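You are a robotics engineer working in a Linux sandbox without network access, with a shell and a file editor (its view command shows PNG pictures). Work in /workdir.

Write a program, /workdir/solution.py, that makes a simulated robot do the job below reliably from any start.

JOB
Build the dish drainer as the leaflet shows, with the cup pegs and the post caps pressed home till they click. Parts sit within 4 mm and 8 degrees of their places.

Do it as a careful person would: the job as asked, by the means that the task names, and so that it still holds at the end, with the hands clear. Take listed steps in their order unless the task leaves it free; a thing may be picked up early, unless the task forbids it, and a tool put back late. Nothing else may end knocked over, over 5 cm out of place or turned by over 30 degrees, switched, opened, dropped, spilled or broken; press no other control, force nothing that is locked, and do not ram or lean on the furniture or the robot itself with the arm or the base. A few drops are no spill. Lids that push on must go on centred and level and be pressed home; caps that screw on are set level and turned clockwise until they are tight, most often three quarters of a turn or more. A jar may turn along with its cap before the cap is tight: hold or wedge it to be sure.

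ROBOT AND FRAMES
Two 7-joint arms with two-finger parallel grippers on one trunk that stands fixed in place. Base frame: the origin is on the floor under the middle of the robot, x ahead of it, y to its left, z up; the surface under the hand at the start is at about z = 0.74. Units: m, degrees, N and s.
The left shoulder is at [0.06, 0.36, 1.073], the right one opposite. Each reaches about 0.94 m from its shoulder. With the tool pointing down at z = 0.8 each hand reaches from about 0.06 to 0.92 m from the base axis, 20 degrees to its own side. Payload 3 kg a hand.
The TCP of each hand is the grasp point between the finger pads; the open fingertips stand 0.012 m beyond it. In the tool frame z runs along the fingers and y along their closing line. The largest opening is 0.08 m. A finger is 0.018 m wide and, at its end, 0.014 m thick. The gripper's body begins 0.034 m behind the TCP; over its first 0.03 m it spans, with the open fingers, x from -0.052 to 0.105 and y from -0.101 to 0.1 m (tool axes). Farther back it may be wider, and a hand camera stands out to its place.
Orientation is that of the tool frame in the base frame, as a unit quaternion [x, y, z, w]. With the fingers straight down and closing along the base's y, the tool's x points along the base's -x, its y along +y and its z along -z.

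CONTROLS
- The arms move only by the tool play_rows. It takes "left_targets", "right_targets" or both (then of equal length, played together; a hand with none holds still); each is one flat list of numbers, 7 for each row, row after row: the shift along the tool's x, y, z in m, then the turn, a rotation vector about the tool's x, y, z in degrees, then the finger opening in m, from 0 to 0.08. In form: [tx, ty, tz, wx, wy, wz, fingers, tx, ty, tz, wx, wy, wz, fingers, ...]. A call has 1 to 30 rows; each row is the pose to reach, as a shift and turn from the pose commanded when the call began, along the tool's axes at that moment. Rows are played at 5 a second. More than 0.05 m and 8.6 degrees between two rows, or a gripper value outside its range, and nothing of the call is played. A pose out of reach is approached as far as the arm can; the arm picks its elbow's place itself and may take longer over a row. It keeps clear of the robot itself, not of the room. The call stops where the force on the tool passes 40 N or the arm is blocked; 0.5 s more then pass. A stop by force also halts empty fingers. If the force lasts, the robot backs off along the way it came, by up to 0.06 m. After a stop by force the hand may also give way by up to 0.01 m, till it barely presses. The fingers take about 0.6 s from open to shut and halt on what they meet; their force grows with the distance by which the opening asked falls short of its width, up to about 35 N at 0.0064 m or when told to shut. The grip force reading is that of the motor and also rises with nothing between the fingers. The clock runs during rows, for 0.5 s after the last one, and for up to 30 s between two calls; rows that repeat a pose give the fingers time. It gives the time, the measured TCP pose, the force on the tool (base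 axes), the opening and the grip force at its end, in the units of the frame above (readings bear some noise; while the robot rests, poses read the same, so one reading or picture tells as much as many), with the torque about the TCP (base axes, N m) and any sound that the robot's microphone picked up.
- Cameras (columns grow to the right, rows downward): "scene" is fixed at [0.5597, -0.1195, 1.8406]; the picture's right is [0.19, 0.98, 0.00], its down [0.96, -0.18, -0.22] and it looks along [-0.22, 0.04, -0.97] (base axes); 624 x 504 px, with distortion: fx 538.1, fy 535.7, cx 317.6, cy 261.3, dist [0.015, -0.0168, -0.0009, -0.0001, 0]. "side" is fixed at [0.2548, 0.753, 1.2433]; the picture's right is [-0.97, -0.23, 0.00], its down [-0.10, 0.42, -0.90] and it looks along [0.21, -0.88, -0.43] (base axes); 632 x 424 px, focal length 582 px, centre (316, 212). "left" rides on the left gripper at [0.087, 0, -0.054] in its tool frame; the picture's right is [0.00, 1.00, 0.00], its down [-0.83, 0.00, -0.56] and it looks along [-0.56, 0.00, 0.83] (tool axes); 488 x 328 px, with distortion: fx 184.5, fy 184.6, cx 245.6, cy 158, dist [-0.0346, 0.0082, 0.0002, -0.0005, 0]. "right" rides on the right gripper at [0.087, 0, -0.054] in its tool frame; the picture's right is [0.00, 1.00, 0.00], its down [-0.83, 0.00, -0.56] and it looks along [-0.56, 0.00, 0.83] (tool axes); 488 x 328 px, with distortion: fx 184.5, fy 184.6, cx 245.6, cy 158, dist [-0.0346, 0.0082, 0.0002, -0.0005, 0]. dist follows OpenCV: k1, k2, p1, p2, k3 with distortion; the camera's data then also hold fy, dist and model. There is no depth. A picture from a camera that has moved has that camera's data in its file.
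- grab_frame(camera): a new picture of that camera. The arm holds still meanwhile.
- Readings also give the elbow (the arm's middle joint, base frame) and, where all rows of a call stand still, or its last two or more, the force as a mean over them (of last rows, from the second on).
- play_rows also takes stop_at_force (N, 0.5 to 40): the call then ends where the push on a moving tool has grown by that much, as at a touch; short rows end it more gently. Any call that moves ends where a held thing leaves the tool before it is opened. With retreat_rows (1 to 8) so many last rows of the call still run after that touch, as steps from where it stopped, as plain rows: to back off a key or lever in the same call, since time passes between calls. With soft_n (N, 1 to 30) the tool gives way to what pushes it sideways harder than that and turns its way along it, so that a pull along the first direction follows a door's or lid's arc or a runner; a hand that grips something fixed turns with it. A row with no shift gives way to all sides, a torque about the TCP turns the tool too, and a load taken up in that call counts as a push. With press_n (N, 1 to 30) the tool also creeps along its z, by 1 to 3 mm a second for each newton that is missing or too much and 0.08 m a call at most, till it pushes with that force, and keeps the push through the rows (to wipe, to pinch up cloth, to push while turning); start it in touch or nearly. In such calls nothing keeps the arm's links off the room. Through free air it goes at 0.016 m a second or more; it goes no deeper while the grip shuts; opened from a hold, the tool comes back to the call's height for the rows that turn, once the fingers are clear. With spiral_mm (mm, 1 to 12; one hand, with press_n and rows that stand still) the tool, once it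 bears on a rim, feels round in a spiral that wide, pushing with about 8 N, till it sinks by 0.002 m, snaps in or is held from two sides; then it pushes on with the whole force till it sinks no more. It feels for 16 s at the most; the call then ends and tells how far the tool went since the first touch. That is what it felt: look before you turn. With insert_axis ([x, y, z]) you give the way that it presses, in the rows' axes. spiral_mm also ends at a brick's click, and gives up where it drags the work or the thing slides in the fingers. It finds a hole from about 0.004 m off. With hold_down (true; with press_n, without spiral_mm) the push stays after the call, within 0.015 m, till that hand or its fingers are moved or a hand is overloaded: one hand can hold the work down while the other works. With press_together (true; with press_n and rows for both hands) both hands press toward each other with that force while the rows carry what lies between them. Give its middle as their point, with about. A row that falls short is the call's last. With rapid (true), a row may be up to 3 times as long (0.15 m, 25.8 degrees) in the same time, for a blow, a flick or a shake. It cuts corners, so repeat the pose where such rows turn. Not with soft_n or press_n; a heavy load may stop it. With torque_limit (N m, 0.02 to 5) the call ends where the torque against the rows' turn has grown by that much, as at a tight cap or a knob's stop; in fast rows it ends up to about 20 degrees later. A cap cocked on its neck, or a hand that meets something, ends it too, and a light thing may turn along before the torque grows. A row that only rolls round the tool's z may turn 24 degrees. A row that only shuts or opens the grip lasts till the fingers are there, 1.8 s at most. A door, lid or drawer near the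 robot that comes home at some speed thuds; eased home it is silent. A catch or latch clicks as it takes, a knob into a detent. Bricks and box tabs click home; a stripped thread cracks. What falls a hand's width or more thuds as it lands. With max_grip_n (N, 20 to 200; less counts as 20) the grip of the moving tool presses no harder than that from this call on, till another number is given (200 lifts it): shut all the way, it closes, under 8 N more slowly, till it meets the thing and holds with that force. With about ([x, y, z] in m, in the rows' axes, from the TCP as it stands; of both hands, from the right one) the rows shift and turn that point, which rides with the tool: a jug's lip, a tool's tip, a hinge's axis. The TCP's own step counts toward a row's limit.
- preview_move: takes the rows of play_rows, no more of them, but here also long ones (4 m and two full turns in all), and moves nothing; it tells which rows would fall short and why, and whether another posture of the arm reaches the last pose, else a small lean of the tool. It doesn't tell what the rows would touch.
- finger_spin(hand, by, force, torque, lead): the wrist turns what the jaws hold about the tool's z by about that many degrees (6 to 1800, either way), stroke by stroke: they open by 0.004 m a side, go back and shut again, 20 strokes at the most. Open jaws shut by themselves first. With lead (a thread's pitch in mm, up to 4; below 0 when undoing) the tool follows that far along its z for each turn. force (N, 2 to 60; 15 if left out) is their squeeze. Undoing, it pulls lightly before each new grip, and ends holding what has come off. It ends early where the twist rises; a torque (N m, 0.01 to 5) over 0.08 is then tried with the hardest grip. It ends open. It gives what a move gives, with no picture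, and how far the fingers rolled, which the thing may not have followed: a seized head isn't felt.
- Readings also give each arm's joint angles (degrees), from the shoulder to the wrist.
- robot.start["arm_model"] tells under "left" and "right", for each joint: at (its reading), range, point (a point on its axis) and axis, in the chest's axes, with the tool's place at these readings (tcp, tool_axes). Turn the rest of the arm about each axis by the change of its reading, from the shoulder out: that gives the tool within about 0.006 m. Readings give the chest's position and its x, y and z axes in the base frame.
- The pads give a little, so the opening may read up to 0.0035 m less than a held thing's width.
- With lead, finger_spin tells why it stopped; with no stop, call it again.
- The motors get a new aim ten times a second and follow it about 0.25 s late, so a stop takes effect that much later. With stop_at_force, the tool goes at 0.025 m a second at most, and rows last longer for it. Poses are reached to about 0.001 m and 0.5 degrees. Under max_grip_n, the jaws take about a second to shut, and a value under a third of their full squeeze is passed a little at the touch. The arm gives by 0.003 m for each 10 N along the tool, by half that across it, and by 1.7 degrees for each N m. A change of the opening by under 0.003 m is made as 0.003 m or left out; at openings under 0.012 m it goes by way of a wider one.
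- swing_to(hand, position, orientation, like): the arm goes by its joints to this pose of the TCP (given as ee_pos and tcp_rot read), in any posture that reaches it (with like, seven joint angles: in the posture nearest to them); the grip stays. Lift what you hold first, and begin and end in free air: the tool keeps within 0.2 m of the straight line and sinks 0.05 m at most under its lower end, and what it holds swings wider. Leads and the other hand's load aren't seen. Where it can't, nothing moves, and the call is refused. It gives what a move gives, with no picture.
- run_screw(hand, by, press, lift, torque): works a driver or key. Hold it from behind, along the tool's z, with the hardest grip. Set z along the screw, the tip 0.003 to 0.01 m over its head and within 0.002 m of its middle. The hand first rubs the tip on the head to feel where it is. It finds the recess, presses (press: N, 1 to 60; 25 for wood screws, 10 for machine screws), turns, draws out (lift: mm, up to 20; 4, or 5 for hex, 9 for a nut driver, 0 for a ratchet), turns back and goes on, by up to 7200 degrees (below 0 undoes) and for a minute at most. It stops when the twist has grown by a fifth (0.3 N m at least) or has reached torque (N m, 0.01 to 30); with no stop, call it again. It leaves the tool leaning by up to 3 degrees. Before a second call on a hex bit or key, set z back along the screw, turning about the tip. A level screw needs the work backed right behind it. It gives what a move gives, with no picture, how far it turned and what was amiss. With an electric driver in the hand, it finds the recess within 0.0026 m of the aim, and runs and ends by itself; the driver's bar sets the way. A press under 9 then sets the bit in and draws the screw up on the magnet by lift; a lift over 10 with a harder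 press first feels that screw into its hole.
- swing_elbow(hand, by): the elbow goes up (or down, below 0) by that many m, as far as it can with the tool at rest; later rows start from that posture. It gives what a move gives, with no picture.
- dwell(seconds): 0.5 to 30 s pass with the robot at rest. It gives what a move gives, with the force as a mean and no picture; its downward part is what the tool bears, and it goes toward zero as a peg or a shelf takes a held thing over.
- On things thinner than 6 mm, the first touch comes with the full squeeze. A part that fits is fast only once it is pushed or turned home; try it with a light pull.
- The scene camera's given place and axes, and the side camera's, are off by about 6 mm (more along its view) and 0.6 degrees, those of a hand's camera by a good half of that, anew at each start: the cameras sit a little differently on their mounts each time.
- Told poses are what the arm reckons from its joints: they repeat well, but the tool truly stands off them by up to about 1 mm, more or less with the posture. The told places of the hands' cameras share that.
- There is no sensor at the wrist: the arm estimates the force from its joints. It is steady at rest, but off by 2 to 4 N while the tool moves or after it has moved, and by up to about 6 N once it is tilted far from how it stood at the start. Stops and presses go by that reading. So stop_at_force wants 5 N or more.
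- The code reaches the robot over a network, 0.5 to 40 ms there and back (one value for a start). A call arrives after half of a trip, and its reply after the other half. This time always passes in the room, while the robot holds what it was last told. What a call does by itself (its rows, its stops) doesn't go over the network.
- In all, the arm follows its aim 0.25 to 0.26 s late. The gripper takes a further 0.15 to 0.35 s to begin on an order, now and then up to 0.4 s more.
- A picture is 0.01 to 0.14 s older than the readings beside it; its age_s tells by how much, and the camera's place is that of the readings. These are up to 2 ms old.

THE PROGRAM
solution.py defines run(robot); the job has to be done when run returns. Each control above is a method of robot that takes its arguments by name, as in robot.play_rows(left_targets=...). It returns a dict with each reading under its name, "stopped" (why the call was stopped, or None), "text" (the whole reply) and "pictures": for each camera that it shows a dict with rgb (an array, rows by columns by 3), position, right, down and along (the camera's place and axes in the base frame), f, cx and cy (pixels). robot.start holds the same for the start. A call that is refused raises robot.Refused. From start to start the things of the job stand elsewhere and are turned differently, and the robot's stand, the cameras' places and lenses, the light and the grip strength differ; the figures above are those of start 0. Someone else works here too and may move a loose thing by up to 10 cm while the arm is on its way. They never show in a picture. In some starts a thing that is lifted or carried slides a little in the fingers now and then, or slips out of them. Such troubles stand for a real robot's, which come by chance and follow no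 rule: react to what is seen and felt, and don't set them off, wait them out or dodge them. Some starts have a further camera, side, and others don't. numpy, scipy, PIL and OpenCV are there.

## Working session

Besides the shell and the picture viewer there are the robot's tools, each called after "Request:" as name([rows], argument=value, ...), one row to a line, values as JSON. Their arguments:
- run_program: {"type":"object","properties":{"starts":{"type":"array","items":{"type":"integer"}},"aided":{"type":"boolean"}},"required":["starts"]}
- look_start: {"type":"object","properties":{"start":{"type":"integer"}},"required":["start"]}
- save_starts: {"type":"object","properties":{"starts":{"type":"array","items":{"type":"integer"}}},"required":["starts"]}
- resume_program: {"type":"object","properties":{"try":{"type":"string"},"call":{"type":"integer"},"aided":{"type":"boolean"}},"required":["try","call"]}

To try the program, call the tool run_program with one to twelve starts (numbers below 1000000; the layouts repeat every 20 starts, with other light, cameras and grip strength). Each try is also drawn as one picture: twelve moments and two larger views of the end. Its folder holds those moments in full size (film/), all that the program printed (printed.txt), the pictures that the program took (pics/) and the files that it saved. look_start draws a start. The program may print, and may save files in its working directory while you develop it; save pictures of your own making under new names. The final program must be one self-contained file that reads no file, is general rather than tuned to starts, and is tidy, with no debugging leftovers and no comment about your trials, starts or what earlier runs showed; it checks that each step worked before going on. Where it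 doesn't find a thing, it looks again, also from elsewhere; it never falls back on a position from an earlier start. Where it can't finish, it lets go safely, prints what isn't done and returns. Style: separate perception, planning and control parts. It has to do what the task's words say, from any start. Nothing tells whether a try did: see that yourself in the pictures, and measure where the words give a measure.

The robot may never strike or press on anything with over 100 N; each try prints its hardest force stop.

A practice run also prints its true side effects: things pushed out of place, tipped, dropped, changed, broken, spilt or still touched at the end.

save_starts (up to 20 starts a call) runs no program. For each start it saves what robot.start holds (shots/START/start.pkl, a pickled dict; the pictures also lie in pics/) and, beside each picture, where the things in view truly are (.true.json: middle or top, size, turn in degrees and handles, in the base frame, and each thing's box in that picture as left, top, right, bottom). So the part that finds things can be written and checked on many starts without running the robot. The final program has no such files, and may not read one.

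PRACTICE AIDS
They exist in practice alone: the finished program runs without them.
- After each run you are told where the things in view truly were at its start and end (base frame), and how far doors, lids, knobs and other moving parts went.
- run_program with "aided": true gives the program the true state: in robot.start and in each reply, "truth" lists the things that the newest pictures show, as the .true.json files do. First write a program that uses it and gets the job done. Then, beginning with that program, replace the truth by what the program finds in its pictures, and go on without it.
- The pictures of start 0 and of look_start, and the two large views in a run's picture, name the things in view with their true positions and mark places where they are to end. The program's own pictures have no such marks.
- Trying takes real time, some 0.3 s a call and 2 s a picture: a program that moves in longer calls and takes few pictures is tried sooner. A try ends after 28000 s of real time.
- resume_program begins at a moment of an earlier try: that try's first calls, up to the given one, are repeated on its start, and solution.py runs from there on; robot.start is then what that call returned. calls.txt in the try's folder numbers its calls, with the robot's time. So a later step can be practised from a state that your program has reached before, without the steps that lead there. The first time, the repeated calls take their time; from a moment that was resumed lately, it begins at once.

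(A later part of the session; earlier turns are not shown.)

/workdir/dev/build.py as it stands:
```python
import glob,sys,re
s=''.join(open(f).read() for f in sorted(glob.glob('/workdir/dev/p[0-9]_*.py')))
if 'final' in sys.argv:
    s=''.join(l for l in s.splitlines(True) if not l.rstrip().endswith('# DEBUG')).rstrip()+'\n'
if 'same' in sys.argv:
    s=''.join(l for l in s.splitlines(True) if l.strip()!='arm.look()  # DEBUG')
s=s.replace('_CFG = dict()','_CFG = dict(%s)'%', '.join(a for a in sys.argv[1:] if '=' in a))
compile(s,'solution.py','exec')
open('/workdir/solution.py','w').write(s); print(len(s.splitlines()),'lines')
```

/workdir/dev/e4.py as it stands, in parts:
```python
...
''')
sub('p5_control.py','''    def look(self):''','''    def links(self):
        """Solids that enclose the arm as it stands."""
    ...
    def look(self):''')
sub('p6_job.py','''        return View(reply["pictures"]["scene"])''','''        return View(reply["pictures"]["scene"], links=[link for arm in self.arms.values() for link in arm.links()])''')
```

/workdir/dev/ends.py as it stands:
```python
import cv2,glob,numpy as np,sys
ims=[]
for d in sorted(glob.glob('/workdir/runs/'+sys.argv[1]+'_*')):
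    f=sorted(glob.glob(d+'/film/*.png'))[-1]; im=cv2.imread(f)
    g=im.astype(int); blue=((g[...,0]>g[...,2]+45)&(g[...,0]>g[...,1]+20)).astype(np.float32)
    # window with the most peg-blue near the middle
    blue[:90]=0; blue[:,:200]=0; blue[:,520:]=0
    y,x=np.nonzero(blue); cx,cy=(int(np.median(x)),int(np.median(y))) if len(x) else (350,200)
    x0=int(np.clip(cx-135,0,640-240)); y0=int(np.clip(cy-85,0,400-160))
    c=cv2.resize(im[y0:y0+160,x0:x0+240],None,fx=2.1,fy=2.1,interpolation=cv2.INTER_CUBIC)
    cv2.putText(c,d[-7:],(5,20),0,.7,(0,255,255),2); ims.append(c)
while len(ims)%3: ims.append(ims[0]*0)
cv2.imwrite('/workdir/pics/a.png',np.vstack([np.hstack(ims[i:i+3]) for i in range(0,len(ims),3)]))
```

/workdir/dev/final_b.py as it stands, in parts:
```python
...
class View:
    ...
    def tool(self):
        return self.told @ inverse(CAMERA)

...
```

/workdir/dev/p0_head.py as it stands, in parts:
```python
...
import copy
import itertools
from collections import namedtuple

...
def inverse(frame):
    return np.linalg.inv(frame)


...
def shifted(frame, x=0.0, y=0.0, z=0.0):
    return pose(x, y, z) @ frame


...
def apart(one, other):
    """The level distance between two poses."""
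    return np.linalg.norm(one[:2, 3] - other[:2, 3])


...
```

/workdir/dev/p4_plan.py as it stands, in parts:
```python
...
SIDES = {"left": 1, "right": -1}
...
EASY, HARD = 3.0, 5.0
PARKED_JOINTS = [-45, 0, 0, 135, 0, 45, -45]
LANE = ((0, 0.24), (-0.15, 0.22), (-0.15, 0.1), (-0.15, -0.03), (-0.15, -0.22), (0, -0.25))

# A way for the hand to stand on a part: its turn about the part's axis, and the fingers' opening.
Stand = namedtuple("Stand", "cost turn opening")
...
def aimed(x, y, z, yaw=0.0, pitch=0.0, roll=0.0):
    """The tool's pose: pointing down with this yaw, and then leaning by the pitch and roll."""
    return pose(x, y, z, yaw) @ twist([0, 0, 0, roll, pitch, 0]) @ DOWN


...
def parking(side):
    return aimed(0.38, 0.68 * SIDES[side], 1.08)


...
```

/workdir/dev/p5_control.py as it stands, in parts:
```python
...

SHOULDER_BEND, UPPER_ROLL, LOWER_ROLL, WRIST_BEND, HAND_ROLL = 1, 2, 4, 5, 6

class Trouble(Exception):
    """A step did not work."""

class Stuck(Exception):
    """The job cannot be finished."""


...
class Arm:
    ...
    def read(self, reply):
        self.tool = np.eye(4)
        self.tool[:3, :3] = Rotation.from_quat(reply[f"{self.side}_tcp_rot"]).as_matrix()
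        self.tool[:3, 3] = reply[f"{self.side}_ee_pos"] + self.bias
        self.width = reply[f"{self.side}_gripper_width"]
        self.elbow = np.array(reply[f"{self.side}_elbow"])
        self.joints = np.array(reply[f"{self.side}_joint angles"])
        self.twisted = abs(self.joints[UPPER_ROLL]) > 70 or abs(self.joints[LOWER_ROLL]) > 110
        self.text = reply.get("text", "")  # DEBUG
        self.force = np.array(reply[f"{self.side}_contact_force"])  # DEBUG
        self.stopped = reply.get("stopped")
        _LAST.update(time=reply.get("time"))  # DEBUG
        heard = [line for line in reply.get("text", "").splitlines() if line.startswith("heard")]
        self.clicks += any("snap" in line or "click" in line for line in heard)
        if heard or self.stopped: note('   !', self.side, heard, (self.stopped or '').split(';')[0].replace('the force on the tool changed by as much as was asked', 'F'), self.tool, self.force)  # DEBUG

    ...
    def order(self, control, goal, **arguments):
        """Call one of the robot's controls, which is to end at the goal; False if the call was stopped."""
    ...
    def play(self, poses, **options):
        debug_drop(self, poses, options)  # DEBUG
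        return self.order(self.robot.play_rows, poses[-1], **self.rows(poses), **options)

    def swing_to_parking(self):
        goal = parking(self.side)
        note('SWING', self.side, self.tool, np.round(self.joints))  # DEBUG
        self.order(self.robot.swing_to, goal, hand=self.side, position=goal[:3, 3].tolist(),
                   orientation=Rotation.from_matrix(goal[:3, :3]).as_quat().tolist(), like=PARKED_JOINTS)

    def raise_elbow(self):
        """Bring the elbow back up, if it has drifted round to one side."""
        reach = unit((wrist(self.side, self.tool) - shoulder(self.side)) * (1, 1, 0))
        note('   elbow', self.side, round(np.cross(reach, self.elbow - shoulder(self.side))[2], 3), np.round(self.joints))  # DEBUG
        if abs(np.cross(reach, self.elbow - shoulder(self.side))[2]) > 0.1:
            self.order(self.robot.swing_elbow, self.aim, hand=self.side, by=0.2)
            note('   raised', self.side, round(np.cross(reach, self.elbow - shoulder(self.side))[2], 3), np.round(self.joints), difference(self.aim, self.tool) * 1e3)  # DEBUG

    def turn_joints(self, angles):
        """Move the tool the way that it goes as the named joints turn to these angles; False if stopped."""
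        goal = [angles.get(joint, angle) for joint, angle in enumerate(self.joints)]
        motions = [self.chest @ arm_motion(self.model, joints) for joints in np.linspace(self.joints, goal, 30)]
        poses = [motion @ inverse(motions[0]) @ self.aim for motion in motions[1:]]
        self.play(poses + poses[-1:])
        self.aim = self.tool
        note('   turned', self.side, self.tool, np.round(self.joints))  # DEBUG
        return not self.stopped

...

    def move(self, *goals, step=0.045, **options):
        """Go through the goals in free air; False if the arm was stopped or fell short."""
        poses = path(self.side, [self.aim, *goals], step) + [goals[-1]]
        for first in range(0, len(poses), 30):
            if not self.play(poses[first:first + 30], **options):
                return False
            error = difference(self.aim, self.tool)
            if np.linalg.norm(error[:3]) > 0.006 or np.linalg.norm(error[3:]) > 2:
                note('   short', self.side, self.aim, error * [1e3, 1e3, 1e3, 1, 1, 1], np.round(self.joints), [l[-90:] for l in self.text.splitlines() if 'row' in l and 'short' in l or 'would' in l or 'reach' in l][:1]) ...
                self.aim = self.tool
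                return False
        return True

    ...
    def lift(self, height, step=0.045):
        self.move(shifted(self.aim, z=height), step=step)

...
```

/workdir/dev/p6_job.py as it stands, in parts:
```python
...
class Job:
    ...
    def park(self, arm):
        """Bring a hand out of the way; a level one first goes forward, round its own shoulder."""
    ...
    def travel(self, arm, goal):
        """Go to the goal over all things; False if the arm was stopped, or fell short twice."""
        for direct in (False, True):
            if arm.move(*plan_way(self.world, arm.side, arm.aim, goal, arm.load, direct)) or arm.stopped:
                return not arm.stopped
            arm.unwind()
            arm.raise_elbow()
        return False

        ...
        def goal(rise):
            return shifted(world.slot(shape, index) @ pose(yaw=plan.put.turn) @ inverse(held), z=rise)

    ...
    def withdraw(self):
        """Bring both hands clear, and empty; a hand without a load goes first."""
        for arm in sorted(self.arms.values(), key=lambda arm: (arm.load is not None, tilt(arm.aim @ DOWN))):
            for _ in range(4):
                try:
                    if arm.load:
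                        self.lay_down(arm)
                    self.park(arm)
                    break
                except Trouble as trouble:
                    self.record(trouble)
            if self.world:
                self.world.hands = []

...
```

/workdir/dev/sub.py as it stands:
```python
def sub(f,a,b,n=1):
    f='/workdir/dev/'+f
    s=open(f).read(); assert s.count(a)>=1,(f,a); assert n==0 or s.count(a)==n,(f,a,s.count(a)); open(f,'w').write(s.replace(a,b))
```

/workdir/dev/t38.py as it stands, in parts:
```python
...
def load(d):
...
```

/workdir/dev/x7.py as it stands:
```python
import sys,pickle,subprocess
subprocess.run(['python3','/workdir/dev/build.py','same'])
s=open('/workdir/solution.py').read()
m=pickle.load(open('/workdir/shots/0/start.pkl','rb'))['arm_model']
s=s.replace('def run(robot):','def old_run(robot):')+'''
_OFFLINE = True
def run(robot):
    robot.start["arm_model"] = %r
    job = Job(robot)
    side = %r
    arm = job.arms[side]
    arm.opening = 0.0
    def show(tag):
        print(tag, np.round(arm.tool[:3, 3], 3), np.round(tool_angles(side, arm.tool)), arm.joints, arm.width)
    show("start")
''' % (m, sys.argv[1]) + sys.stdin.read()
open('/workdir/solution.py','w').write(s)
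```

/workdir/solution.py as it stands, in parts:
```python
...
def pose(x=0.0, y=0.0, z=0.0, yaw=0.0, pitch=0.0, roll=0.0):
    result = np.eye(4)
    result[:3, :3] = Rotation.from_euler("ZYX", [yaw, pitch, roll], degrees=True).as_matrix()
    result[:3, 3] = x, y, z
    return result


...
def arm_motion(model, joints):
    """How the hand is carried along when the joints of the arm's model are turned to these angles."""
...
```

Request:
resume_program(try="050_start83", call=141)

```text
start 83: the program ran to its end; ended at 348 s after 7 calls; force stops 0; side effects: dr hoop1 is still touched; picture: runs/054_start83/film.png
truly, at the start (base frame, m): drainer base middle [0.535, -0.078, 0.755], turned -92.0 degrees; plate hoop middle [0.566, -0.301, 0.791], turned -90.0 degrees; corner post middle [0.586, 0.319, 0.809], turned -90.0 degrees; plate hoop middle [0.566, -0.347, 0.791], turned -90.0 degrees; corner post middle [0.586, 0.273, 0.809], turned -90.0 degrees; plate hoop middle [0.566, -0.393, 0.791], turned -90.0 degrees; corner post middle [0.586, 0.227, 0.809], turned -90.0 degrees; plate hoop middle [0.566, -0.439, 0.791], turned -90.0 degrees; corner post middle [0.586, 0.181, 0.809], turned -90.0 degrees; cutlery pot middle [0.418, -0.371, 0.79], turned -70.0 degrees; side rail middle [0.331, -0.141, 0.747], turned -89.0 degrees; cutlery pot middle [0.408, -0.451, 0.79], turned -4.0 degrees; side rail middle [0.39, -0.053, 0.747], turned -94.0 degrees; cup peg middle [0.516, 0.319, 0.792], turned -90.0 degrees; post cap middle [0.441, 0.169, 0.749], turned 51.0 degrees; cup peg middle [0.516, 0.273, 0.792], turned -90.0 degrees
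truly, at the end (base frame, m): drainer base middle [0.535, -0.078, 0.755], turned -92.0 degrees; plate hoop middle [0.541, 0.064, 0.797], turned -92.0 degrees; corner post middle [0.586, 0.319, 0.809], turned -90.0 degrees; plate hoop middle [0.384, -0.638, 1.069], turned -15.0 degrees; corner post middle [0.586, 0.273, 0.809], turned -90.0 degrees; plate hoop middle [0.566, -0.393, 0.791], turned -90.0 degrees; corner post middle [0.586, 0.227, 0.809], turned -90.0 degrees; plate hoop middle [0.566, -0.439, 0.791], turned -90.0 degrees; corner post middle [0.586, 0.181, 0.809], turned -90.0 degrees; cutlery pot middle [0.418, -0.371, 0.79], turned -70.0 degrees; side rail middle [0.331, -0.141, 0.747], turned -89.0 degrees; cutlery pot middle [0.408, -0.451, 0.79], turned -4.0 degrees; side rail middle [0.38, -0.052, 0.747], turned -94.0 degrees; cup peg middle [0.516, 0.319, 0.792], turned -90.0 degrees; post cap middle [0.441, 0.169, 0.749], turned 51.0 degrees; cup peg middle [0.516, 0.273, 0.792], turned -90.0 degrees
start [0.371 0.17  0.828] [ 28. -22.   1.] [  70.3   47.    -5.8   83.9  163.5  -32.9 -128.1] 0.0047
000    short right (0.3700 0.1700 0.8600 -152.0) [5.66 -1.52 20.6 -0.82 -7.2 0.51] [70 45 -6 85 163 -33 -128] [ 1 (row 1: joint 5, 6 at its end (1 is at the shoulder); short by 0.021 m and 0.0 degrees)]
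000    turned right (0.4341 0.2351 1.0440 -142.8) [65 29 2 86 137 -24 -121]
000    turned right (0.3545 0.4069 1.1589 173.7) [62 29 6 86 137 34 -122]
000    turned right (0.3661 0.3669 1.0881 -131.5) [88 32 -26 85 25 37 1]
000    elbow right 0.049 [88 32 -26 85 25 37 1]
True
there [0.37  0.169 0.859] [ 28. -15.  -0.] [ 93.2  29.7 -31.4 122.5  15.8  20.5  24.4] 0.0047
000    elbow right -0.286 [45 -71 -65 130 -59 95 1]
000    raised right -0.05 [-16 -19 -27 135 -10 62 -37] [1.4 0.2 -2 229 115 -115]
parked [ 0.379 -0.68   1.082] [ 0.  0. -0.] [-15.7 -19.3 -27.4 135.3 -10.1  62.3 -37.1] 0.0047
```

```bash
cd /workdir/dev && python3 x7.py left <<'E'
    print(robot.start["text"])
    print(job.travel(arm, aimed(0.35, 0.1, 0.88, -30, 0)))
    show("there")
    job.park(arm)
    show("parked")
E
```

```text
2632 lines
```

Request:
resume_program(try="050_start85", call=243)

```text
start 85: the program crashed; ended at 567 s after 5 calls; force stops 0; side effects: dr hoop1 is still touched; picture: runs/055_start85/film.png
truly, at the start (base frame, m): drainer base middle [0.495, -0.157, 0.755], turned -89.0 degrees; plate hoop middle [0.516, -0.401, 0.791], turned -90.0 degrees; corner post middle [0.536, 0.219, 0.809], turned -90.0 degrees; plate hoop middle [0.516, -0.447, 0.791], turned -90.0 degrees; corner post middle [0.536, 0.173, 0.809], turned -90.0 degrees; plate hoop middle [0.516, -0.493, 0.791], turned -90.0 degrees; corner post middle [0.536, 0.127, 0.809], turned -90.0 degrees; plate hoop middle [0.516, -0.539, 0.791], turned -90.0 degrees; corner post middle [0.536, 0.081, 0.809], turned -90.0 degrees; cutlery pot middle [0.301, -0.445, 0.79], turned 20.0 degrees; side rail middle [0.299, -0.054, 0.747], turned -86.0 degrees; cutlery pot middle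 [0.315, -0.531, 0.79], turned 174.0 degrees; side rail middle [0.358, -0.129, 0.747], turned -88.0 degrees; cup peg middle [0.466, 0.219, 0.792], turned -90.0 degrees; post cap middle [0.392, 0.255, 0.749], turned 79.0 degrees; cup peg middle [0.466, 0.173, 0.792], turned -90.0 degrees
truly, at the end (base frame, m): drainer base middle [0.495, -0.157, 0.755], turned -89.0 degrees; plate hoop middle [0.493, -0.015, 0.797], turned -89.0 degrees; corner post middle [0.536, 0.219, 0.809], turned -90.0 degrees; plate hoop middle [0.386, 0.723, 1.071], turned 177.0 degrees; corner post middle [0.536, 0.173, 0.809], turned -90.0 degrees; plate hoop middle [0.516, -0.493, 0.791], turned -90.0 degrees; corner post middle [0.536, 0.127, 0.809], turned -90.0 degrees; plate hoop middle [0.516, -0.539, 0.791], turned -90.0 degrees; corner post middle [0.536, 0.081, 0.809], turned -90.0 degrees; cutlery pot middle [0.301, -0.445, 0.79], turned 20.0 degrees; side rail middle [0.293, -0.056, 0.747], turned -89.0 degrees; cutlery pot middle [0.315, -0.531, 0.79], turned 174.0 degrees; side rail middle [0.336, -0.13, 0.747], turned -88.0 degrees; cup peg middle [0.466, 0.219, 0.792], turned -90.0 degrees; post cap middle [0.392, 0.255, 0.749], turned 79.0 degrees; cup peg middle [0.466, 0.173, 0.792], turned -90.0 degrees
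width: 0.0281
right_grip_force: 0.1
right_joint angles: [-6.0, -21.4, -36.0, 135.2, -13.9, 62.8, -33.9]
right_elbow: [0.002, -0.403, 1.3919]
left joints allow a turn about the tool's z of: [20.0, -300.0]
chest position: [-0.0001, 0.0, 1.0729]
chest axes: [[1.0, 0.0, 0.0], [0.0, 1.0, 0.0], [0.0, 0.0, 1.0]]
000    short left (0.3500 0.1000 0.8800 150.0) [-44.7 -74.2 -1.2 14.4 -50.7 28] [164 -7 -116 150 163 25 -178] [ 2 (row 2: joint 1, 5 at its end (1 is at the shoulder); short by 0.003 m and 3.0 degrees)]
000    elbow left 0.043 [164 -7 -116 150 163 25 -178]
000    short left (0.3500 0.1000 0.8800 150.0) [-43.2 -71.4 -1.3 13.6 -49 27.3] [164 -7 -116 150 164 22 -177] [ 2 (row 2: joint 1, 5 at its end (1 is at the shoulder); short by 0.007 m and 6.0 degrees)]
000    elbow left 0.041 [164 -7 -116 150 164 22 -177]
False
there [0.352 0.017 0.881] [-59. -50.  -1.] [ 163.6   -6.9 -116.3  149.5  164.    22.2 -177.3] 0.0048
000 SWING left (0.3805 0.6805 1.0800 -180.0) [75 30 -126 134 26 66 -66]
Traceback (most recent call last):
  File "solution.py", line 1855, in order
    self.read(control(**arguments))
              ~~~~~~~^^^^^^^^^^^^^
Refused: it found no way there; nothing moved

The above exception was the direct cause of the following exception:

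Traceback (most recent call last):
  File "solution.py", line 2647, in run
    job.park(arm)
    ~~~~~~~~^^^^^
  File "solution.py", line 1990, in park
    arm.swing_to_parking()
    ~~~~~~~~~~~~~~~~~~~~^^
  File "solution.py", line 1869, in swing_to_parking
    self.order(self.robot.swing_to, goal, hand=self.side, position=goal[:3, 3].tolist(),
    ~~~~~~~~~~^^^^^^^^^^^^^^^^^^^^^^^^^^^^^^^^^^^^^^^^^^^^^^^^^^^^^^^^^^^^^^^^^^^^^^^^^^
  File "solution.py", line 1857, in order
    raise Trouble(f"a move was refused: {refusal}") from refusal
<run_path>.Trouble: a move was refused: it found no way there; nothing moved
```

```bash
cd /workdir/dev && python3 build.py final >/dev/null && cat > x8.py <<'E'
import sys,pickle,runpy,numpy as np
G=runpy.run_path('/workdir/solution.py'); globals().update(G)
M=pickle.load(open('/workdir/shots/0/start.pkl','rb'))['arm_model']
def tcp(side,q):
    T=np.eye(4); T[:3,:3]=np.array(M[side]['tool_axes']).T; T[:3,3]=M[side]['tcp']
    return pose(z=1.073)@arm_motion(M[side],q)@T
P={'right':[-43.4,-16.6,-1.4,135.4,-0.6,61.3,-44.6],'left':[-43.4,-16.6,-1.4,135.4,-0.6,61.3,-44.6]}
for tag,side,q in (('ref','right',[69.3,40.7,-4.5,88.2,161.9,-33.0,-127.9]),('ref','right',[63.3,26.6,4.8,86.1,135.8,-21.1,-116.2]),('ok','right',[56.5,27.0,13.4,85.9,135.1,33.2,-119.5]),('ref','left',[75,30,-126,134,26,66,-66]),('?','left',[163.6,-6.9,-116.3,149.5,164,22.2,-177.3])):
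    pts=np.array([tcp(side,x)[:3,3] for x in np.linspace(q,P[side],40)])
    a,b=pts[0],pts[-1]; d=b-a; t=np.clip((pts-a)@d/(d@d+1e-9),0,1); dev=np.linalg.norm(pts-a-np.outer(t,d),axis=1)
    print(tag,side,a.round(2),b.round(2),'dev',dev.max().round(3),'sink',(min(a[2],b[2])-pts[:,2].min()).round(3), 'top', pts[:,2].max().round(2))
E
python3 x8.py; grep -h "SWING" ../runs/*/log.txt | head -40; grep -h -c "no way there" ../runs/*/log.txt | paste -sd+ | bc
```

```text
ref right [0.37 0.17 0.87] [ 0.38 -0.68  1.08] dev 0.398 sink 0.0 top 1.12
ref right [0.43 0.25 1.08] [ 0.38 -0.68  1.08] dev 0.358 sink 0.0 top 1.2
ok right [0.35 0.41 1.19] [ 0.38 -0.68  1.08] dev 0.326 sink 0.0 top 1.2
ref left [0.38 0.68 1.08] [0.38 0.68 1.08] dev 0.152 sink 0.15 top 1.08
? left [0.35 0.02 0.88] [0.38 0.68 1.08] dev 0.218 sink 0.0 top 1.08
130 SWING left (0.3755 0.6800 1.0778 -179.5) [-132 77 116 130 -63 101 4]
154 SWING left (0.3807 0.6793 1.0836 -179.9) [-137 66 115 130 -56 91 -1]
175 SWING left (0.3787 0.6803 1.0821 -179.8) [-135 70 115 130 -59 95 1]
196 SWING left (0.3819 0.6802 1.0779 179.9) [-135 70 114 130 -59 94 1]
188 SWING left (0.3773 0.6803 1.0799 180.0) [-135 71 115 130 -60 96 1]
213 SWING right (0.3781 -0.6811 1.0772 179.9) [-129 82 117 129 -66 105 5]
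117 SWING left (0.3827 0.6804 1.0799 179.7) [-136 66 114 130 -57 92 -1]
036 SWING right (0.3808 -0.6805 1.0812 179.9) [-134 71 115 130 -60 96 1]
142 SWING right (0.7030 -0.0864 1.0873 -179.7) [17 70 84 6 -74 124 26]
103 SWING right (0.3808 -0.6801 1.0804 -179.7) [54 53 -114 131 48 82 -83]
249 SWING right (0.3806 -0.6793 1.0814 179.9) [91 23 -140 135 16 63 -58]
286 SWING left (0.3804 0.6793 1.0800 180.0) [-151 43 117 133 -39 74 -14]
129 SWING right (0.3801 -0.6801 1.0797 180.0) [-134 70 115 130 -59 95 1]
170 SWING left (0.3768 0.6797 1.0785 -179.8) [-136 70 115 131 -59 94 0]
191 SWING left (0.3795 0.6804 1.0796 179.9) [-138 63 114 130 -54 89 -2]
072 SWING right (0.3825 -0.6783 1.0825 -179.5) [-147 48 116 132 -43 78 -11]
121 SWING right (0.4058 -0.1747 1.0334 -167.1) [-122 14 162 138 150 -33 -130]
163 SWING left (0.3802 0.6798 1.0793 -179.8) [-129 80 116 129 -65 104 5]
168 SWING left (0.3786 0.6796 1.0805 180.0) [-129 82 117 129 -66 106 5]
343 SWING right (0.2932 -0.2073 0.7932 -179.9) [0 4 22 174 -33 3 55]
093 SWING right (0.3804 -0.6797 1.0810 -179.9) [95 21 -142 135 14 63 -56]
124 SWING left (0.3802 0.6801 1.0813 179.9) [-128 82 117 129 -66 106 5]
250 SWING left (0.3847 0.6809 1.0777 179.8) [-134 70 114 129 -59 95 1]
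024 SWING right (0.3810 -0.6814 1.0769 180.0) [-131 76 115 129 -63 100 3]
032 SWING right (0.5149 -0.0280 0.9729 176.7) [74 27 -33 103 163 -32 -118]
226 SWING left (0.3810 0.6801 1.0816 179.8) [-134 71 115 130 -60 96 1]
253 SWING right (0.3805 -0.6802 1.0789 179.9) [-143 54 114 131 -48 83 -7]
102 SWING left (0.3780 0.6798 1.0773 -180.0) [-130 81 116 130 -66 104 5]
072 SWING left (0.3822 0.6801 1.0834 179.7) [-137 65 114 130 -56 91 -1]
028 SWING right (0.5101 -0.2332 0.9971 176.5) [33 6 -11 121 164 -33 -143]
112 SWING right (0.3829 -0.6810 1.0800 -179.7) [94 21 -142 134 14 63 -57]
164 SWING right (0.3808 -0.6802 1.0795 -179.8) [-148 47 115 132 -43 77 -12]
178 SWING right (0.3786 -0.6798 1.0788 179.9) [-141 59 114 131 -52 86 -4]
190 SWING left (0.3789 0.6791 1.0795 -180.0) [-142 57 114 132 -51 85 -5]
176 SWING right (0.3818 -0.6799 1.0810 -179.8) [-140 58 114 131 -51 86 -5]
190 SWING left (0.3817 0.6801 1.0789 179.9) [-142 56 114 131 -50 83 -6]
173 SWING left (0.3836 0.6813 1.0826 179.9) [-146 47 115 131 -43 78 -11]
183 SWING left (0.3785 0.6795 1.0789 -179.9) [-140 62 114 131 -54 88 -3]
178 SWING left (0.3795 0.6796 1.0788 -180.0) [-134 72 115 130 -60 96 1]
033 SWING right (0.5176 -0.0244 0.9548 175.6) [72 29 -30 102 161 -33 -113]bash: bc: command not found
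```

```bash
cd /workdir/dev && grep -l "no way there" ../runs/*/log.txt | wc -l; grep -h "SWING" ../runs/*/log.txt | wc -l; grep -h -B1 "no way there" ../runs/*/log.txt | head; python3 x7.py left <<'E'
    global note
    note = lambda *a: None
    def swing(tag, goal, like):
        try:
            kw = dict(like=like) if like is not None else {}
            arm.order(robot.swing_to, goal, hand=side, position=goal[:3, 3].tolist(), orientation=Rotation.from_matrix(goal[:3, :3]).as_quat().tolist(), **kw)
            show("OK " + tag)
            return True
        except Trouble as t:
            print("REFUSED", tag, str(t)[20:])
    far = aimed(0.68, 0.42, 1.08)
    FAR = [-5, 20, 0, 90, 0, 70, -5]
    if not (swing("park", parking(side), PARKED_JOINTS) or swing("far", far, FAR)):
        print(job.travel(arm, parking(side)))
        show("at park")
        if not (swing("park", parking(side), PARKED_JOINTS) or swing("far", far, FAR)):
            arm.lift(0.15)
            show("high")
            if not (swing("park", parking(side), PARKED_JOINTS) or swing("far", far, FAR)):
                print(job.travel(arm, far))
                show("far")
                arm.order(robot.swing_elbow, arm.aim, hand=side, by=0.2)
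                show("elbow")
    job.travel(arm, parking(side))
    show("end")
E
```

```text
1
109
188 SWING left (0.3787 0.6794 1.0797 -180.0) [-146 50 115 132 -46 79 -9]
188 TROUBLE a move was refused: it found no way there; nothing moved
2632 lines
```

Request:
resume_program(try="050_start85", call=243)

```text
start 85: the program ran to its end; ended at 571 s after 6 calls; force stops 0; side effects: dr hoop1 is still touched; picture: runs/056_start85/film.png
truly, at the start (base frame, m): drainer base middle [0.495, -0.157, 0.755], turned -89.0 degrees; plate hoop middle [0.516, -0.401, 0.791], turned -90.0 degrees; corner post middle [0.536, 0.219, 0.809], turned -90.0 degrees; plate hoop middle [0.516, -0.447, 0.791], turned -90.0 degrees; corner post middle [0.536, 0.173, 0.809], turned -90.0 degrees; plate hoop middle [0.516, -0.493, 0.791], turned -90.0 degrees; corner post middle [0.536, 0.127, 0.809], turned -90.0 degrees; plate hoop middle [0.516, -0.539, 0.791], turned -90.0 degrees; corner post middle [0.536, 0.081, 0.809], turned -90.0 degrees; cutlery pot middle [0.301, -0.445, 0.79], turned 20.0 degrees; side rail middle [0.299, -0.054, 0.747], turned -86.0 degrees; cutlery pot middle [0.315, -0.531, 0.79], turned 174.0 degrees; side rail middle [0.358, -0.129, 0.747], turned -88.0 degrees; cup peg middle [0.466, 0.219, 0.792], turned -90.0 degrees; post cap middle [0.392, 0.255, 0.749], turned 79.0 degrees; cup peg middle [0.466, 0.173, 0.792], turned -90.0 degrees
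truly, at the end (base frame, m): drainer base middle [0.495, -0.157, 0.755], turned -89.0 degrees; plate hoop middle [0.493, -0.015, 0.797], turned -89.0 degrees; corner post middle [0.536, 0.219, 0.809], turned -90.0 degrees; plate hoop middle [0.385, 0.722, 1.066], turned 151.0 degrees; corner post middle [0.536, 0.173, 0.809], turned -90.0 degrees; plate hoop middle [0.516, -0.493, 0.791], turned -90.0 degrees; corner post middle [0.536, 0.127, 0.809], turned -90.0 degrees; plate hoop middle [0.516, -0.539, 0.791], turned -90.0 degrees; corner post middle [0.536, 0.081, 0.809], turned -90.0 degrees; cutlery pot middle [0.301, -0.445, 0.79], turned 20.0 degrees; side rail middle [0.293, -0.056, 0.747], turned -89.0 degrees; cutlery pot middle [0.315, -0.531, 0.79], turned 174.0 degrees; side rail middle [0.336, -0.13, 0.747], turned -88.0 degrees; cup peg middle [0.466, 0.219, 0.792], turned -90.0 degrees; post cap middle [0.392, 0.255, 0.749], turned 79.0 degrees; cup peg middle [0.466, 0.173, 0.792], turned -90.0 degrees
start [0.352 0.006 0.867] [-62. -56.  -1.] [ 163.2  -13.7 -118.5  150.4  163.3   30.3 -185.6] 0.0048
REFUSED park it found no way there; nothing moved
REFUSED far it found no way there; nothing moved
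True
at park [0.377 0.68  1.08 ] [ 0. -0. -0.] [  75.5   29.9 -126.8  134.6   26.1   66.8  -66.1] 0.0048
REFUSED park it found no way there; nothing moved
OK far [0.68  0.421 1.08 ] [ 0.  0. -0.] [ -4.5  12.8  -1.3 100.3   0.4  67.2  -5.8] 0.0046
end [0.38 0.68 1.08] [ 0.  0. -0.] [-22.4 -17.8 -21.2 135.2  -7.2  61.9 -39.2] 0.0044
```

```bash
cd /workdir/dev && python3 - <<'E'
from sub import sub
s=open('p5_control.py').read()
a=s.index('    def swing_to_parking(self):'); b=s.index('    def raise_elbow(self):')
s=s[:a]+'''    def swing_free(self, postures):
        """Go by the joints to the first of these postures that there is a way to."""
        note('SWING', self.side, self.tool, np.round(self.joints))  # DEBUG
        for (x, y, z), joints in postures:
            goal = aimed(x, y * SIDES[self.side], z)
            with contextlib.suppress(Refusal):
                self.order(self.robot.swing_to, goal, hand=self.side, position=goal[:3, 3].tolist(),
                           orientation=Rotation.from_matrix(goal[:3, :3]).as_quat().tolist(), like=joints)
                note('   swung', self.side, self.tool, np.round(self.joints))  # DEBUG
                return

'''+s[b:]
a=s.index('    def turn_joints(self'); b=s.index('    def move(self')
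s=s[:a]+'''    def turn_joints(self, angles, rise=0.0):
        """Move the tool the way that it goes as the named joints turn to these angles; False if it was stopped."""
        goal = [angles.get(joint, angle) for joint, angle in enumerate(self.joints)]
        motions = [shifted(self.chest, z=z) @ arm_motion(self.model, joints)
                   for joints, z in zip(np.linspace(self.joints, goal, 30), np.linspace(0, rise, 30))]
        poses = [motion @ inverse(motions[0]) @ self.aim for motion in motions[1:]]
        self.play(poses + poses[-1:])
        self.aim = self.tool
        note('   turned', self.side, self.tool, np.round(self.joints))  # DEBUG
        return not self.stopped

    def unwind(self):
        """Straighten a twisted arm: rise off the joints' ends, bend the wrist the right way, and roll it back."""
        low, high = np.transpose(self.model["range"])
        eased = np.clip(self.joints, low + 20, high - 20)
        free = self.turn_joints(dict(enumerate(eased)), max(1.02 - self.tool[2, 3], 0))
        if free and abs(self.joints[LOWER_ROLL]) > 70:
            if self.joints[WRIST_BEND] > 30 or self.turn_joints({WRIST_BEND: 35}):
                both = self.joints[LOWER_ROLL] + self.joints[HAND_ROLL]
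                self.turn_joints({LOWER_ROLL: 0, HAND_ROLL: np.clip(both, low[HAND_ROLL] + 20, high[HAND_ROLL] - 20)})
        if self.twisted:
            self.swing_free(STRETCHED)

'''+s[b:]
open('p5_control.py','w').write(s)
sub('p5_control.py','SHOULDER_BEND, UPPER_ROLL, LOWER_ROLL, WRIST_BEND, HAND_ROLL = 1, 2, 4, 5, 6','UPPER_ROLL, LOWER_ROLL, WRIST_BEND, HAND_ROLL = 2, 4, 5, 6')
sub('p5_control.py','''class Stuck(Exception):''','''class Refusal(Trouble):
    """The robot would not make a move."""


class Stuck(Exception):''')
sub('p5_control.py','raise Trouble(f"a move was refused','raise Refusal(f"a move was refused')
sub('p5_control.py','''abs(self.joints[LOWER_ROLL]) > 110
''','''abs(self.joints[LOWER_ROLL]) > 110
        self.flipped = abs(self.joints[LOWER_ROLL]) > 110 and self.joints[WRIST_BEND] < 0
''')
sub('p4_plan.py','''PARKED_JOINTS = [-45, 0, 0, 135, 0, 45, -45]
''','')
sub('p4_plan.py','''# A way for the hand to stand''','''# Easy postures: the left TCP's place, which is mirrored for the right one, and the joint angles.
PARKED = ((0.38, 0.68, 1.08), [-45, 0, 0, 135, 0, 45, -45])
STRETCHED = (((0.68, 0.42, 1.08), [-5, 15, 0, 100, 0, 65, -5]), ((0.62, 0.2, 1.1), [15, 5, 0, 110, 0, 65, 15]),
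             ((0.5, 0.36, 1.0), [0, -5, 0, 135, 0, 50, 0]))

# A way for the hand to stand''')
sub('p4_plan.py','''    return aimed(0.38, 0.68 * SIDES[side], 1.08)''','''    x, y, z = PARKED[0]
    return aimed(x, y * SIDES[side], z)''')
sub('p6_job.py','''            arm.swing_to_parking()
''','''            arm.swing_free([PARKED, *STRETCHED])
            if apart(arm.tool, goal) > 0.03 and not self.travel(arm, goal):
                raise Trouble("the hand did not get out of the way")
''')
sub('p6_job.py','''            arm.unwind()
            arm.raise_elbow()
''','''            if arm.flipped:
                arm.unwind()
            arm.raise_elbow()
''')
sub('p6_job.py','''            for _ in range(4):
                try:
                    if arm.load:
''','''            for attempt in range(5):
                try:
                    if attempt and arm.twisted:
                        arm.unwind()
                    if arm.load:
''')
sub('p0_head.py','import itertools\n','import contextlib\nimport itertools\n')
E
head -20 p0_head.py; python3 x7.py left <<'E'
    arm.unwind()
    show("unwound")
    print(job.travel(arm, aimed(0.35, 0.1, 0.88, -30, 0)))
    show("there")
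    job.park(arm)
    show("parked")
E
```

```text
"""Build the dish drainer: hoops, pegs, pots, posts, rails and caps, in the leaflet's order.

Perception fits models of the parts to the edges in the hand cameras' pictures.
Planning chooses the arm and a grasp that clears everything around it.
Control moves the arms, with guarded contacts. The job ties the three together.
Units are metres and degrees; a pose is a 4 x 4 matrix.
"""
import copy
import contextlib
import itertools
from collections import namedtuple

import cv2
import numpy as np
from scipy.spatial import cKDTree
from scipy.spatial.transform import Rotation

# ---------------------------------------------------------------------------
# Geometry
# ---------------------------------------------------------------------------
2655 lines
```

Request:
resume_program(try="050_start85", call=243)

```text
start 85: the program ran to its end; ended at 585 s after 5 calls; force stops 0; side effects: dr hoop1 is still touched; picture: runs/057_start85/film.png
truly, at the start (base frame, m): drainer base middle [0.495, -0.157, 0.755], turned -89.0 degrees; plate hoop middle [0.516, -0.401, 0.791], turned -90.0 degrees; corner post middle [0.536, 0.219, 0.809], turned -90.0 degrees; plate hoop middle [0.516, -0.447, 0.791], turned -90.0 degrees; corner post middle [0.536, 0.173, 0.809], turned -90.0 degrees; plate hoop middle [0.516, -0.493, 0.791], turned -90.0 degrees; corner post middle [0.536, 0.127, 0.809], turned -90.0 degrees; plate hoop middle [0.516, -0.539, 0.791], turned -90.0 degrees; corner post middle [0.536, 0.081, 0.809], turned -90.0 degrees; cutlery pot middle [0.301, -0.445, 0.79], turned 20.0 degrees; side rail middle [0.299, -0.054, 0.747], turned -86.0 degrees; cutlery pot middle [0.315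, -0.531, 0.79], turned 174.0 degrees; side rail middle [0.358, -0.129, 0.747], turned -88.0 degrees; cup peg middle [0.466, 0.219, 0.792], turned -90.0 degrees; post cap middle [0.392, 0.255, 0.749], turned 79.0 degrees; cup peg middle [0.466, 0.173, 0.792], turned -90.0 degrees
truly, at the end (base frame, m): drainer base middle [0.495, -0.157, 0.755], turned -89.0 degrees; plate hoop middle [0.493, -0.015, 0.797], turned -89.0 degrees; corner post middle [0.536, 0.219, 0.809], turned -90.0 degrees; plate hoop middle [0.385, 0.722, 1.07], turned 174.0 degrees; corner post middle [0.536, 0.173, 0.809], turned -90.0 degrees; plate hoop middle [0.516, -0.493, 0.791], turned -90.0 degrees; corner post middle [0.536, 0.127, 0.809], turned -90.0 degrees; plate hoop middle [0.516, -0.539, 0.791], turned -90.0 degrees; corner post middle [0.536, 0.081, 0.809], turned -90.0 degrees; cutlery pot middle [0.301, -0.445, 0.79], turned 20.0 degrees; side rail middle [0.293, -0.056, 0.747], turned -89.0 degrees; cutlery pot middle [0.315, -0.531, 0.79], turned 174.0 degrees; side rail middle [0.336, -0.13, 0.747], turned -88.0 degrees; cup peg middle [0.466, 0.219, 0.792], turned -90.0 degrees; post cap middle [0.392, 0.255, 0.749], turned 79.0 degrees; cup peg middle [0.466, 0.173, 0.792], turned -90.0 degrees
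start [0.352 0.006 0.867] [-62. -56.  -1.] [ 163.2  -13.7 -118.5  150.4  163.3   30.3 -185.6] 0.0048
000    turned left (0.4440 0.1156 1.0206 108.2) [151 42 -120 160 118 51 -120]
000    turned left (0.3978 0.2861 0.9866 158.8) [136 76 -102 157 41 64 -35]
000 SWING left (0.3978 0.2861 0.9866 158.8) [136 76 -102 157 41 64 -35]
000    swung left (0.6802 0.4206 1.0801 179.9) [-4 13 -1 101 0 67 -6]
unwound [0.68  0.421 1.08 ] [-0.  0.  0.] [ -4.2  12.7  -1.4 100.6   0.2  66.8  -5.8] 0.0048
True
there [0.349 0.099 0.88 ] [-30.   0.  -0.] [ 16.8  -5.   26.2 158.    5.1  26.7   8.3] 0.0048
000    elbow left 0.053 [-14 -19 -29 135 -10 62 -36]
parked [0.38  0.68  1.081] [ 0.  0. -0.] [-13.6 -19.2 -29.3 135.1 -10.4  62.4 -36.5] 0.0048
```

```bash
cd /workdir/dev && python3 x7.py right <<'E'
    print(job.travel(arm, aimed(0.37, 0.17, 0.86, 28, -15)))
    show("there")
    job.park(arm)
    show("parked")
E
```

```text
2655 lines
```

Request:
resume_program(try="050_start83", call=141)

```text
start 83: the program ran to its end; ended at 350 s after 7 calls; force stops 0; side effects: dr hoop1 is still touched; picture: runs/058_start83/film.png
truly, at the start (base frame, m): drainer base middle [0.535, -0.078, 0.755], turned -92.0 degrees; plate hoop middle [0.566, -0.301, 0.791], turned -90.0 degrees; corner post middle [0.586, 0.319, 0.809], turned -90.0 degrees; plate hoop middle [0.566, -0.347, 0.791], turned -90.0 degrees; corner post middle [0.586, 0.273, 0.809], turned -90.0 degrees; plate hoop middle [0.566, -0.393, 0.791], turned -90.0 degrees; corner post middle [0.586, 0.227, 0.809], turned -90.0 degrees; plate hoop middle [0.566, -0.439, 0.791], turned -90.0 degrees; corner post middle [0.586, 0.181, 0.809], turned -90.0 degrees; cutlery pot middle [0.418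, -0.371, 0.79], turned -70.0 degrees; side rail middle [0.331, -0.141, 0.747], turned -89.0 degrees; cutlery pot middle [0.408, -0.451, 0.79], turned -4.0 degrees; side rail middle [0.39, -0.053, 0.747], turned -94.0 degrees; cup peg middle [0.516, 0.319, 0.792], turned -90.0 degrees; post cap middle [0.441, 0.169, 0.749], turned 51.0 degrees; cup peg middle [0.516, 0.273, 0.792], turned -90.0 degrees
truly, at the end (base frame, m): drainer base middle [0.535, -0.078, 0.755], turned -92.0 degrees; plate hoop middle [0.541, 0.064, 0.797], turned -92.0 degrees; corner post middle [0.586, 0.319, 0.809], turned -90.0 degrees; plate hoop middle [0.384, -0.638, 1.068], turned -8.0 degrees; corner post middle [0.586, 0.273, 0.809], turned -90.0 degrees; plate hoop middle [0.566, -0.393, 0.791], turned -90.0 degrees; corner post middle [0.586, 0.227, 0.809], turned -90.0 degrees; plate hoop middle [0.566, -0.439, 0.791], turned -90.0 degrees; corner post middle [0.586, 0.181, 0.809], turned -90.0 degrees; cutlery pot middle [0.418, -0.371, 0.79], turned -70.0 degrees; side rail middle [0.331, -0.141, 0.747], turned -89.0 degrees; cutlery pot middle [0.408, -0.451, 0.79], turned -4.0 degrees; side rail middle [0.38, -0.052, 0.747], turned -94.0 degrees; cup peg middle [0.516, 0.319, 0.792], turned -90.0 degrees; post cap middle [0.441, 0.169, 0.749], turned 51.0 degrees; cup peg middle [0.516, 0.273, 0.792], turned -90.0 degrees
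start [0.371 0.17  0.828] [ 28. -22.   1.] [  70.3   47.    -5.8   83.9  163.5  -32.9 -128.1] 0.0047
000    short right (0.3700 0.1700 0.8600 -152.0) [5.66 -1.29 20.6 -0.82 -7.2 0.51] [70 45 -6 85 163 -33 -128] [ 1 (row 1: joint 5, 6 at its end (1 is at the shoulder); short by 0.021 m and 0.0 degrees)]
000    turned right (0.4266 0.2407 1.0396 -132.5) [62 34 1 74 163 -33 -154]
000    turned right (0.4412 0.4124 1.2222 105.8) [67 35 -5 73 164 35 -151]
000    turned right (0.4434 0.3786 1.1342 -131.2) [90 41 -40 72 32 40 -3]
000    elbow right 0.069 [90 41 -40 72 32 40 -3]
True
there [0.37  0.169 0.86 ] [ 28. -15.  -0.] [104.2  34.4 -41.8 121.2  31.7  23.3  13.6] 0.0047
000    elbow right -0.297 [50 -80 -64 129 -65 104 4]
000    raised right -0.153 [19 -33 -57 134 -30 68 -22] [1.3 -0.8 0 -115 -229 0]
parked [ 0.379 -0.681  1.08 ] [ 0. -0.  0.] [ 19.2 -33.3 -57.4 134.  -29.7  68.3 -21.5] 0.0047
```

```bash
cd /workdir/dev && python3 - <<'E'
from sub import sub
sub('p5_control.py','''        eased = np.clip(self.joints, low + 20, high - 20)
''','''        eased = np.clip(self.joints, low + 20, high - 20)
        eased[WRIST_BEND] = max(eased[WRIST_BEND], 0)
''')
sub('p0_head.py','import copy\nimport contextlib\n','import contextlib\nimport copy\n')
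E
python3 build.py final && python3 lint.py && cp ../solution.py final_c.py && diff final_b.py final_c.py; grep -c DEBUG ../solution.py; cd ..; cat runs/050_start8[0124-9]/printed.txt runs/050_start9?/printed.txt | sort | uniq -c; python3 dev/ends.py 050
```

```text
2554 lines
UNUSED def run
[] 122266
7a8
> import contextlib
1163d1163
< PARKED_JOINTS = [-45, 0, 0, 135, 0, 45, -45]
1165a1166,1170
> # Easy postures: the left TCP's place, which is mirrored for the right one, and the joint angles.
> PARKED = ((0.38, 0.68, 1.08), [-45, 0, 0, 135, 0, 45, -45])
> STRETCHED = (((0.68, 0.42, 1.08), [-5, 15, 0, 100, 0, 65, -5]), ((0.62, 0.2, 1.1), [15, 5, 0, 110, 0, 65, 15]),
>              ((0.5, 0.36, 1.0), [0, -5, 0, 135, 0, 50, 0]))
> 
1203a1209,1217
> def arm_motion(model, joints):
>     """How the hand is carried along when the joints of the arm's model are turned to these angles."""
>     motion = np.eye(4)
>     for angle, start, point, axis in zip(joints, model["at"], model["point"], model["axis"]):
>         hinge = pose(*point)
>         motion = motion @ hinge @ twist(np.r_[0, 0, 0, (angle - start) * np.array(axis)]) @ inverse(hinge)
>     return motion
> 
> 
1230c1244,1245
<     return aimed(0.38, 0.68 * SIDES[side], 1.08)
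---
>     x, y, z = PARKED[0]
>     return aimed(x, y * SIDES[side], z)
1766a1782,1784
> UPPER_ROLL, LOWER_ROLL, WRIST_BEND, HAND_ROLL = 2, 4, 5, 6
> 
> 
1770a1789,1792
> class Refusal(Trouble):
>     """The robot would not make a move."""
> 
> 
1787a1810
>         self.model, self.chest = robot.start["arm_model"][side], pose(*robot.start["chest position"])
1799,1800c1822,1824
<         _, _, upper_roll, _, lower_roll, _, _ = reply[f"{self.side}_joint angles"]
<         self.twisted = abs(upper_roll) > 70 or abs(lower_roll) > 110
---
>         self.joints = np.array(reply[f"{self.side}_joint angles"])
>         self.twisted = abs(self.joints[UPPER_ROLL]) > 70 or abs(self.joints[LOWER_ROLL]) > 110
>         self.flipped = abs(self.joints[LOWER_ROLL]) > 110 and self.joints[WRIST_BEND] < 0
1832c1856
<             raise Trouble(f"a move was refused: {refusal}") from refusal
---
>             raise Refusal(f"a move was refused: {refusal}") from refusal
1840,1843c1864,1871
<     def swing_to_parking(self):
<         goal = parking(self.side)
<         self.order(self.robot.swing_to, goal, hand=self.side, position=goal[:3, 3].tolist(),
<                    orientation=Rotation.from_matrix(goal[:3, :3]).as_quat().tolist(), like=PARKED_JOINTS)
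---
>     def swing_free(self, postures):
>         """Go by the joints to the first of these postures that there is a way to."""
>         for (x, y, z), joints in postures:
>             goal = aimed(x, y * SIDES[self.side], z)
>             with contextlib.suppress(Refusal):
>                 self.order(self.robot.swing_to, goal, hand=self.side, position=goal[:3, 3].tolist(),
>                            orientation=Rotation.from_matrix(goal[:3, :3]).as_quat().tolist(), like=joints)
>                 return
1850a1879,1901
>     def turn_joints(self, angles, rise=0.0):
>         """Move the tool the way that it goes as the named joints turn to these angles; False if it was stopped."""
>         goal = [angles.get(joint, angle) for joint, angle in enumerate(self.joints)]
>         motions = [shifted(self.chest, z=z) @ arm_motion(self.model, joints)
>                    for joints, z in zip(np.linspace(self.joints, goal, 30), np.linspace(0, rise, 30))]
>         poses = [motion @ inverse(motions[0]) @ self.aim for motion in motions[1:]]
>         self.play(poses + poses[-1:])
>         self.aim = self.tool
>         return not self.stopped
> 
>     def unwind(self):
>         """Straighten a twisted arm: rise off the joints' ends, bend the wrist the right way, and roll it back."""
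>         low, high = np.transpose(self.model["range"])
>         eased = np.clip(self.joints, low + 20, high - 20)
>         eased[WRIST_BEND] = max(eased[WRIST_BEND], 0)
>         free = self.turn_joints(dict(enumerate(eased)), max(1.02 - self.tool[2, 3], 0))
>         if free and abs(self.joints[LOWER_ROLL]) > 70:
>             if self.joints[WRIST_BEND] > 30 or self.turn_joints({WRIST_BEND: 35}):
>                 both = self.joints[LOWER_ROLL] + self.joints[HAND_ROLL]
>                 self.turn_joints({LOWER_ROLL: 0, HAND_ROLL: np.clip(both, low[HAND_ROLL] + 20, high[HAND_ROLL] - 20)})
>         if self.twisted:
>             self.swing_free(STRETCHED)
> 
1936c1987,1989
<             arm.swing_to_parking()
---
>             arm.swing_free([PARKED, *STRETCHED])
>             if apart(arm.tool, goal) > 0.03 and not self.travel(arm, goal):
>                 raise Trouble("the hand did not get out of the way")
1943a1997,1998
>             if arm.flipped:
>                 arm.unwind()
2453c2508
<             for _ in range(4):
---
>             for attempt in range(5):
2454a2510,2511
>                     if attempt and arm.twisted:
>                         arm.unwind()
0
      1 Gave up: too many steps went wrong.
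      1 Not fitted: 2 x cutlery pot.
      1 Not fitted: 2 x side rail.
      1 Not fitted: 3 x plate hoop.
      1 Not fitted: 4 x corner post.
      1 Not fitted: 4 x cup peg.
      1 Not fitted: 4 x post cap.
```

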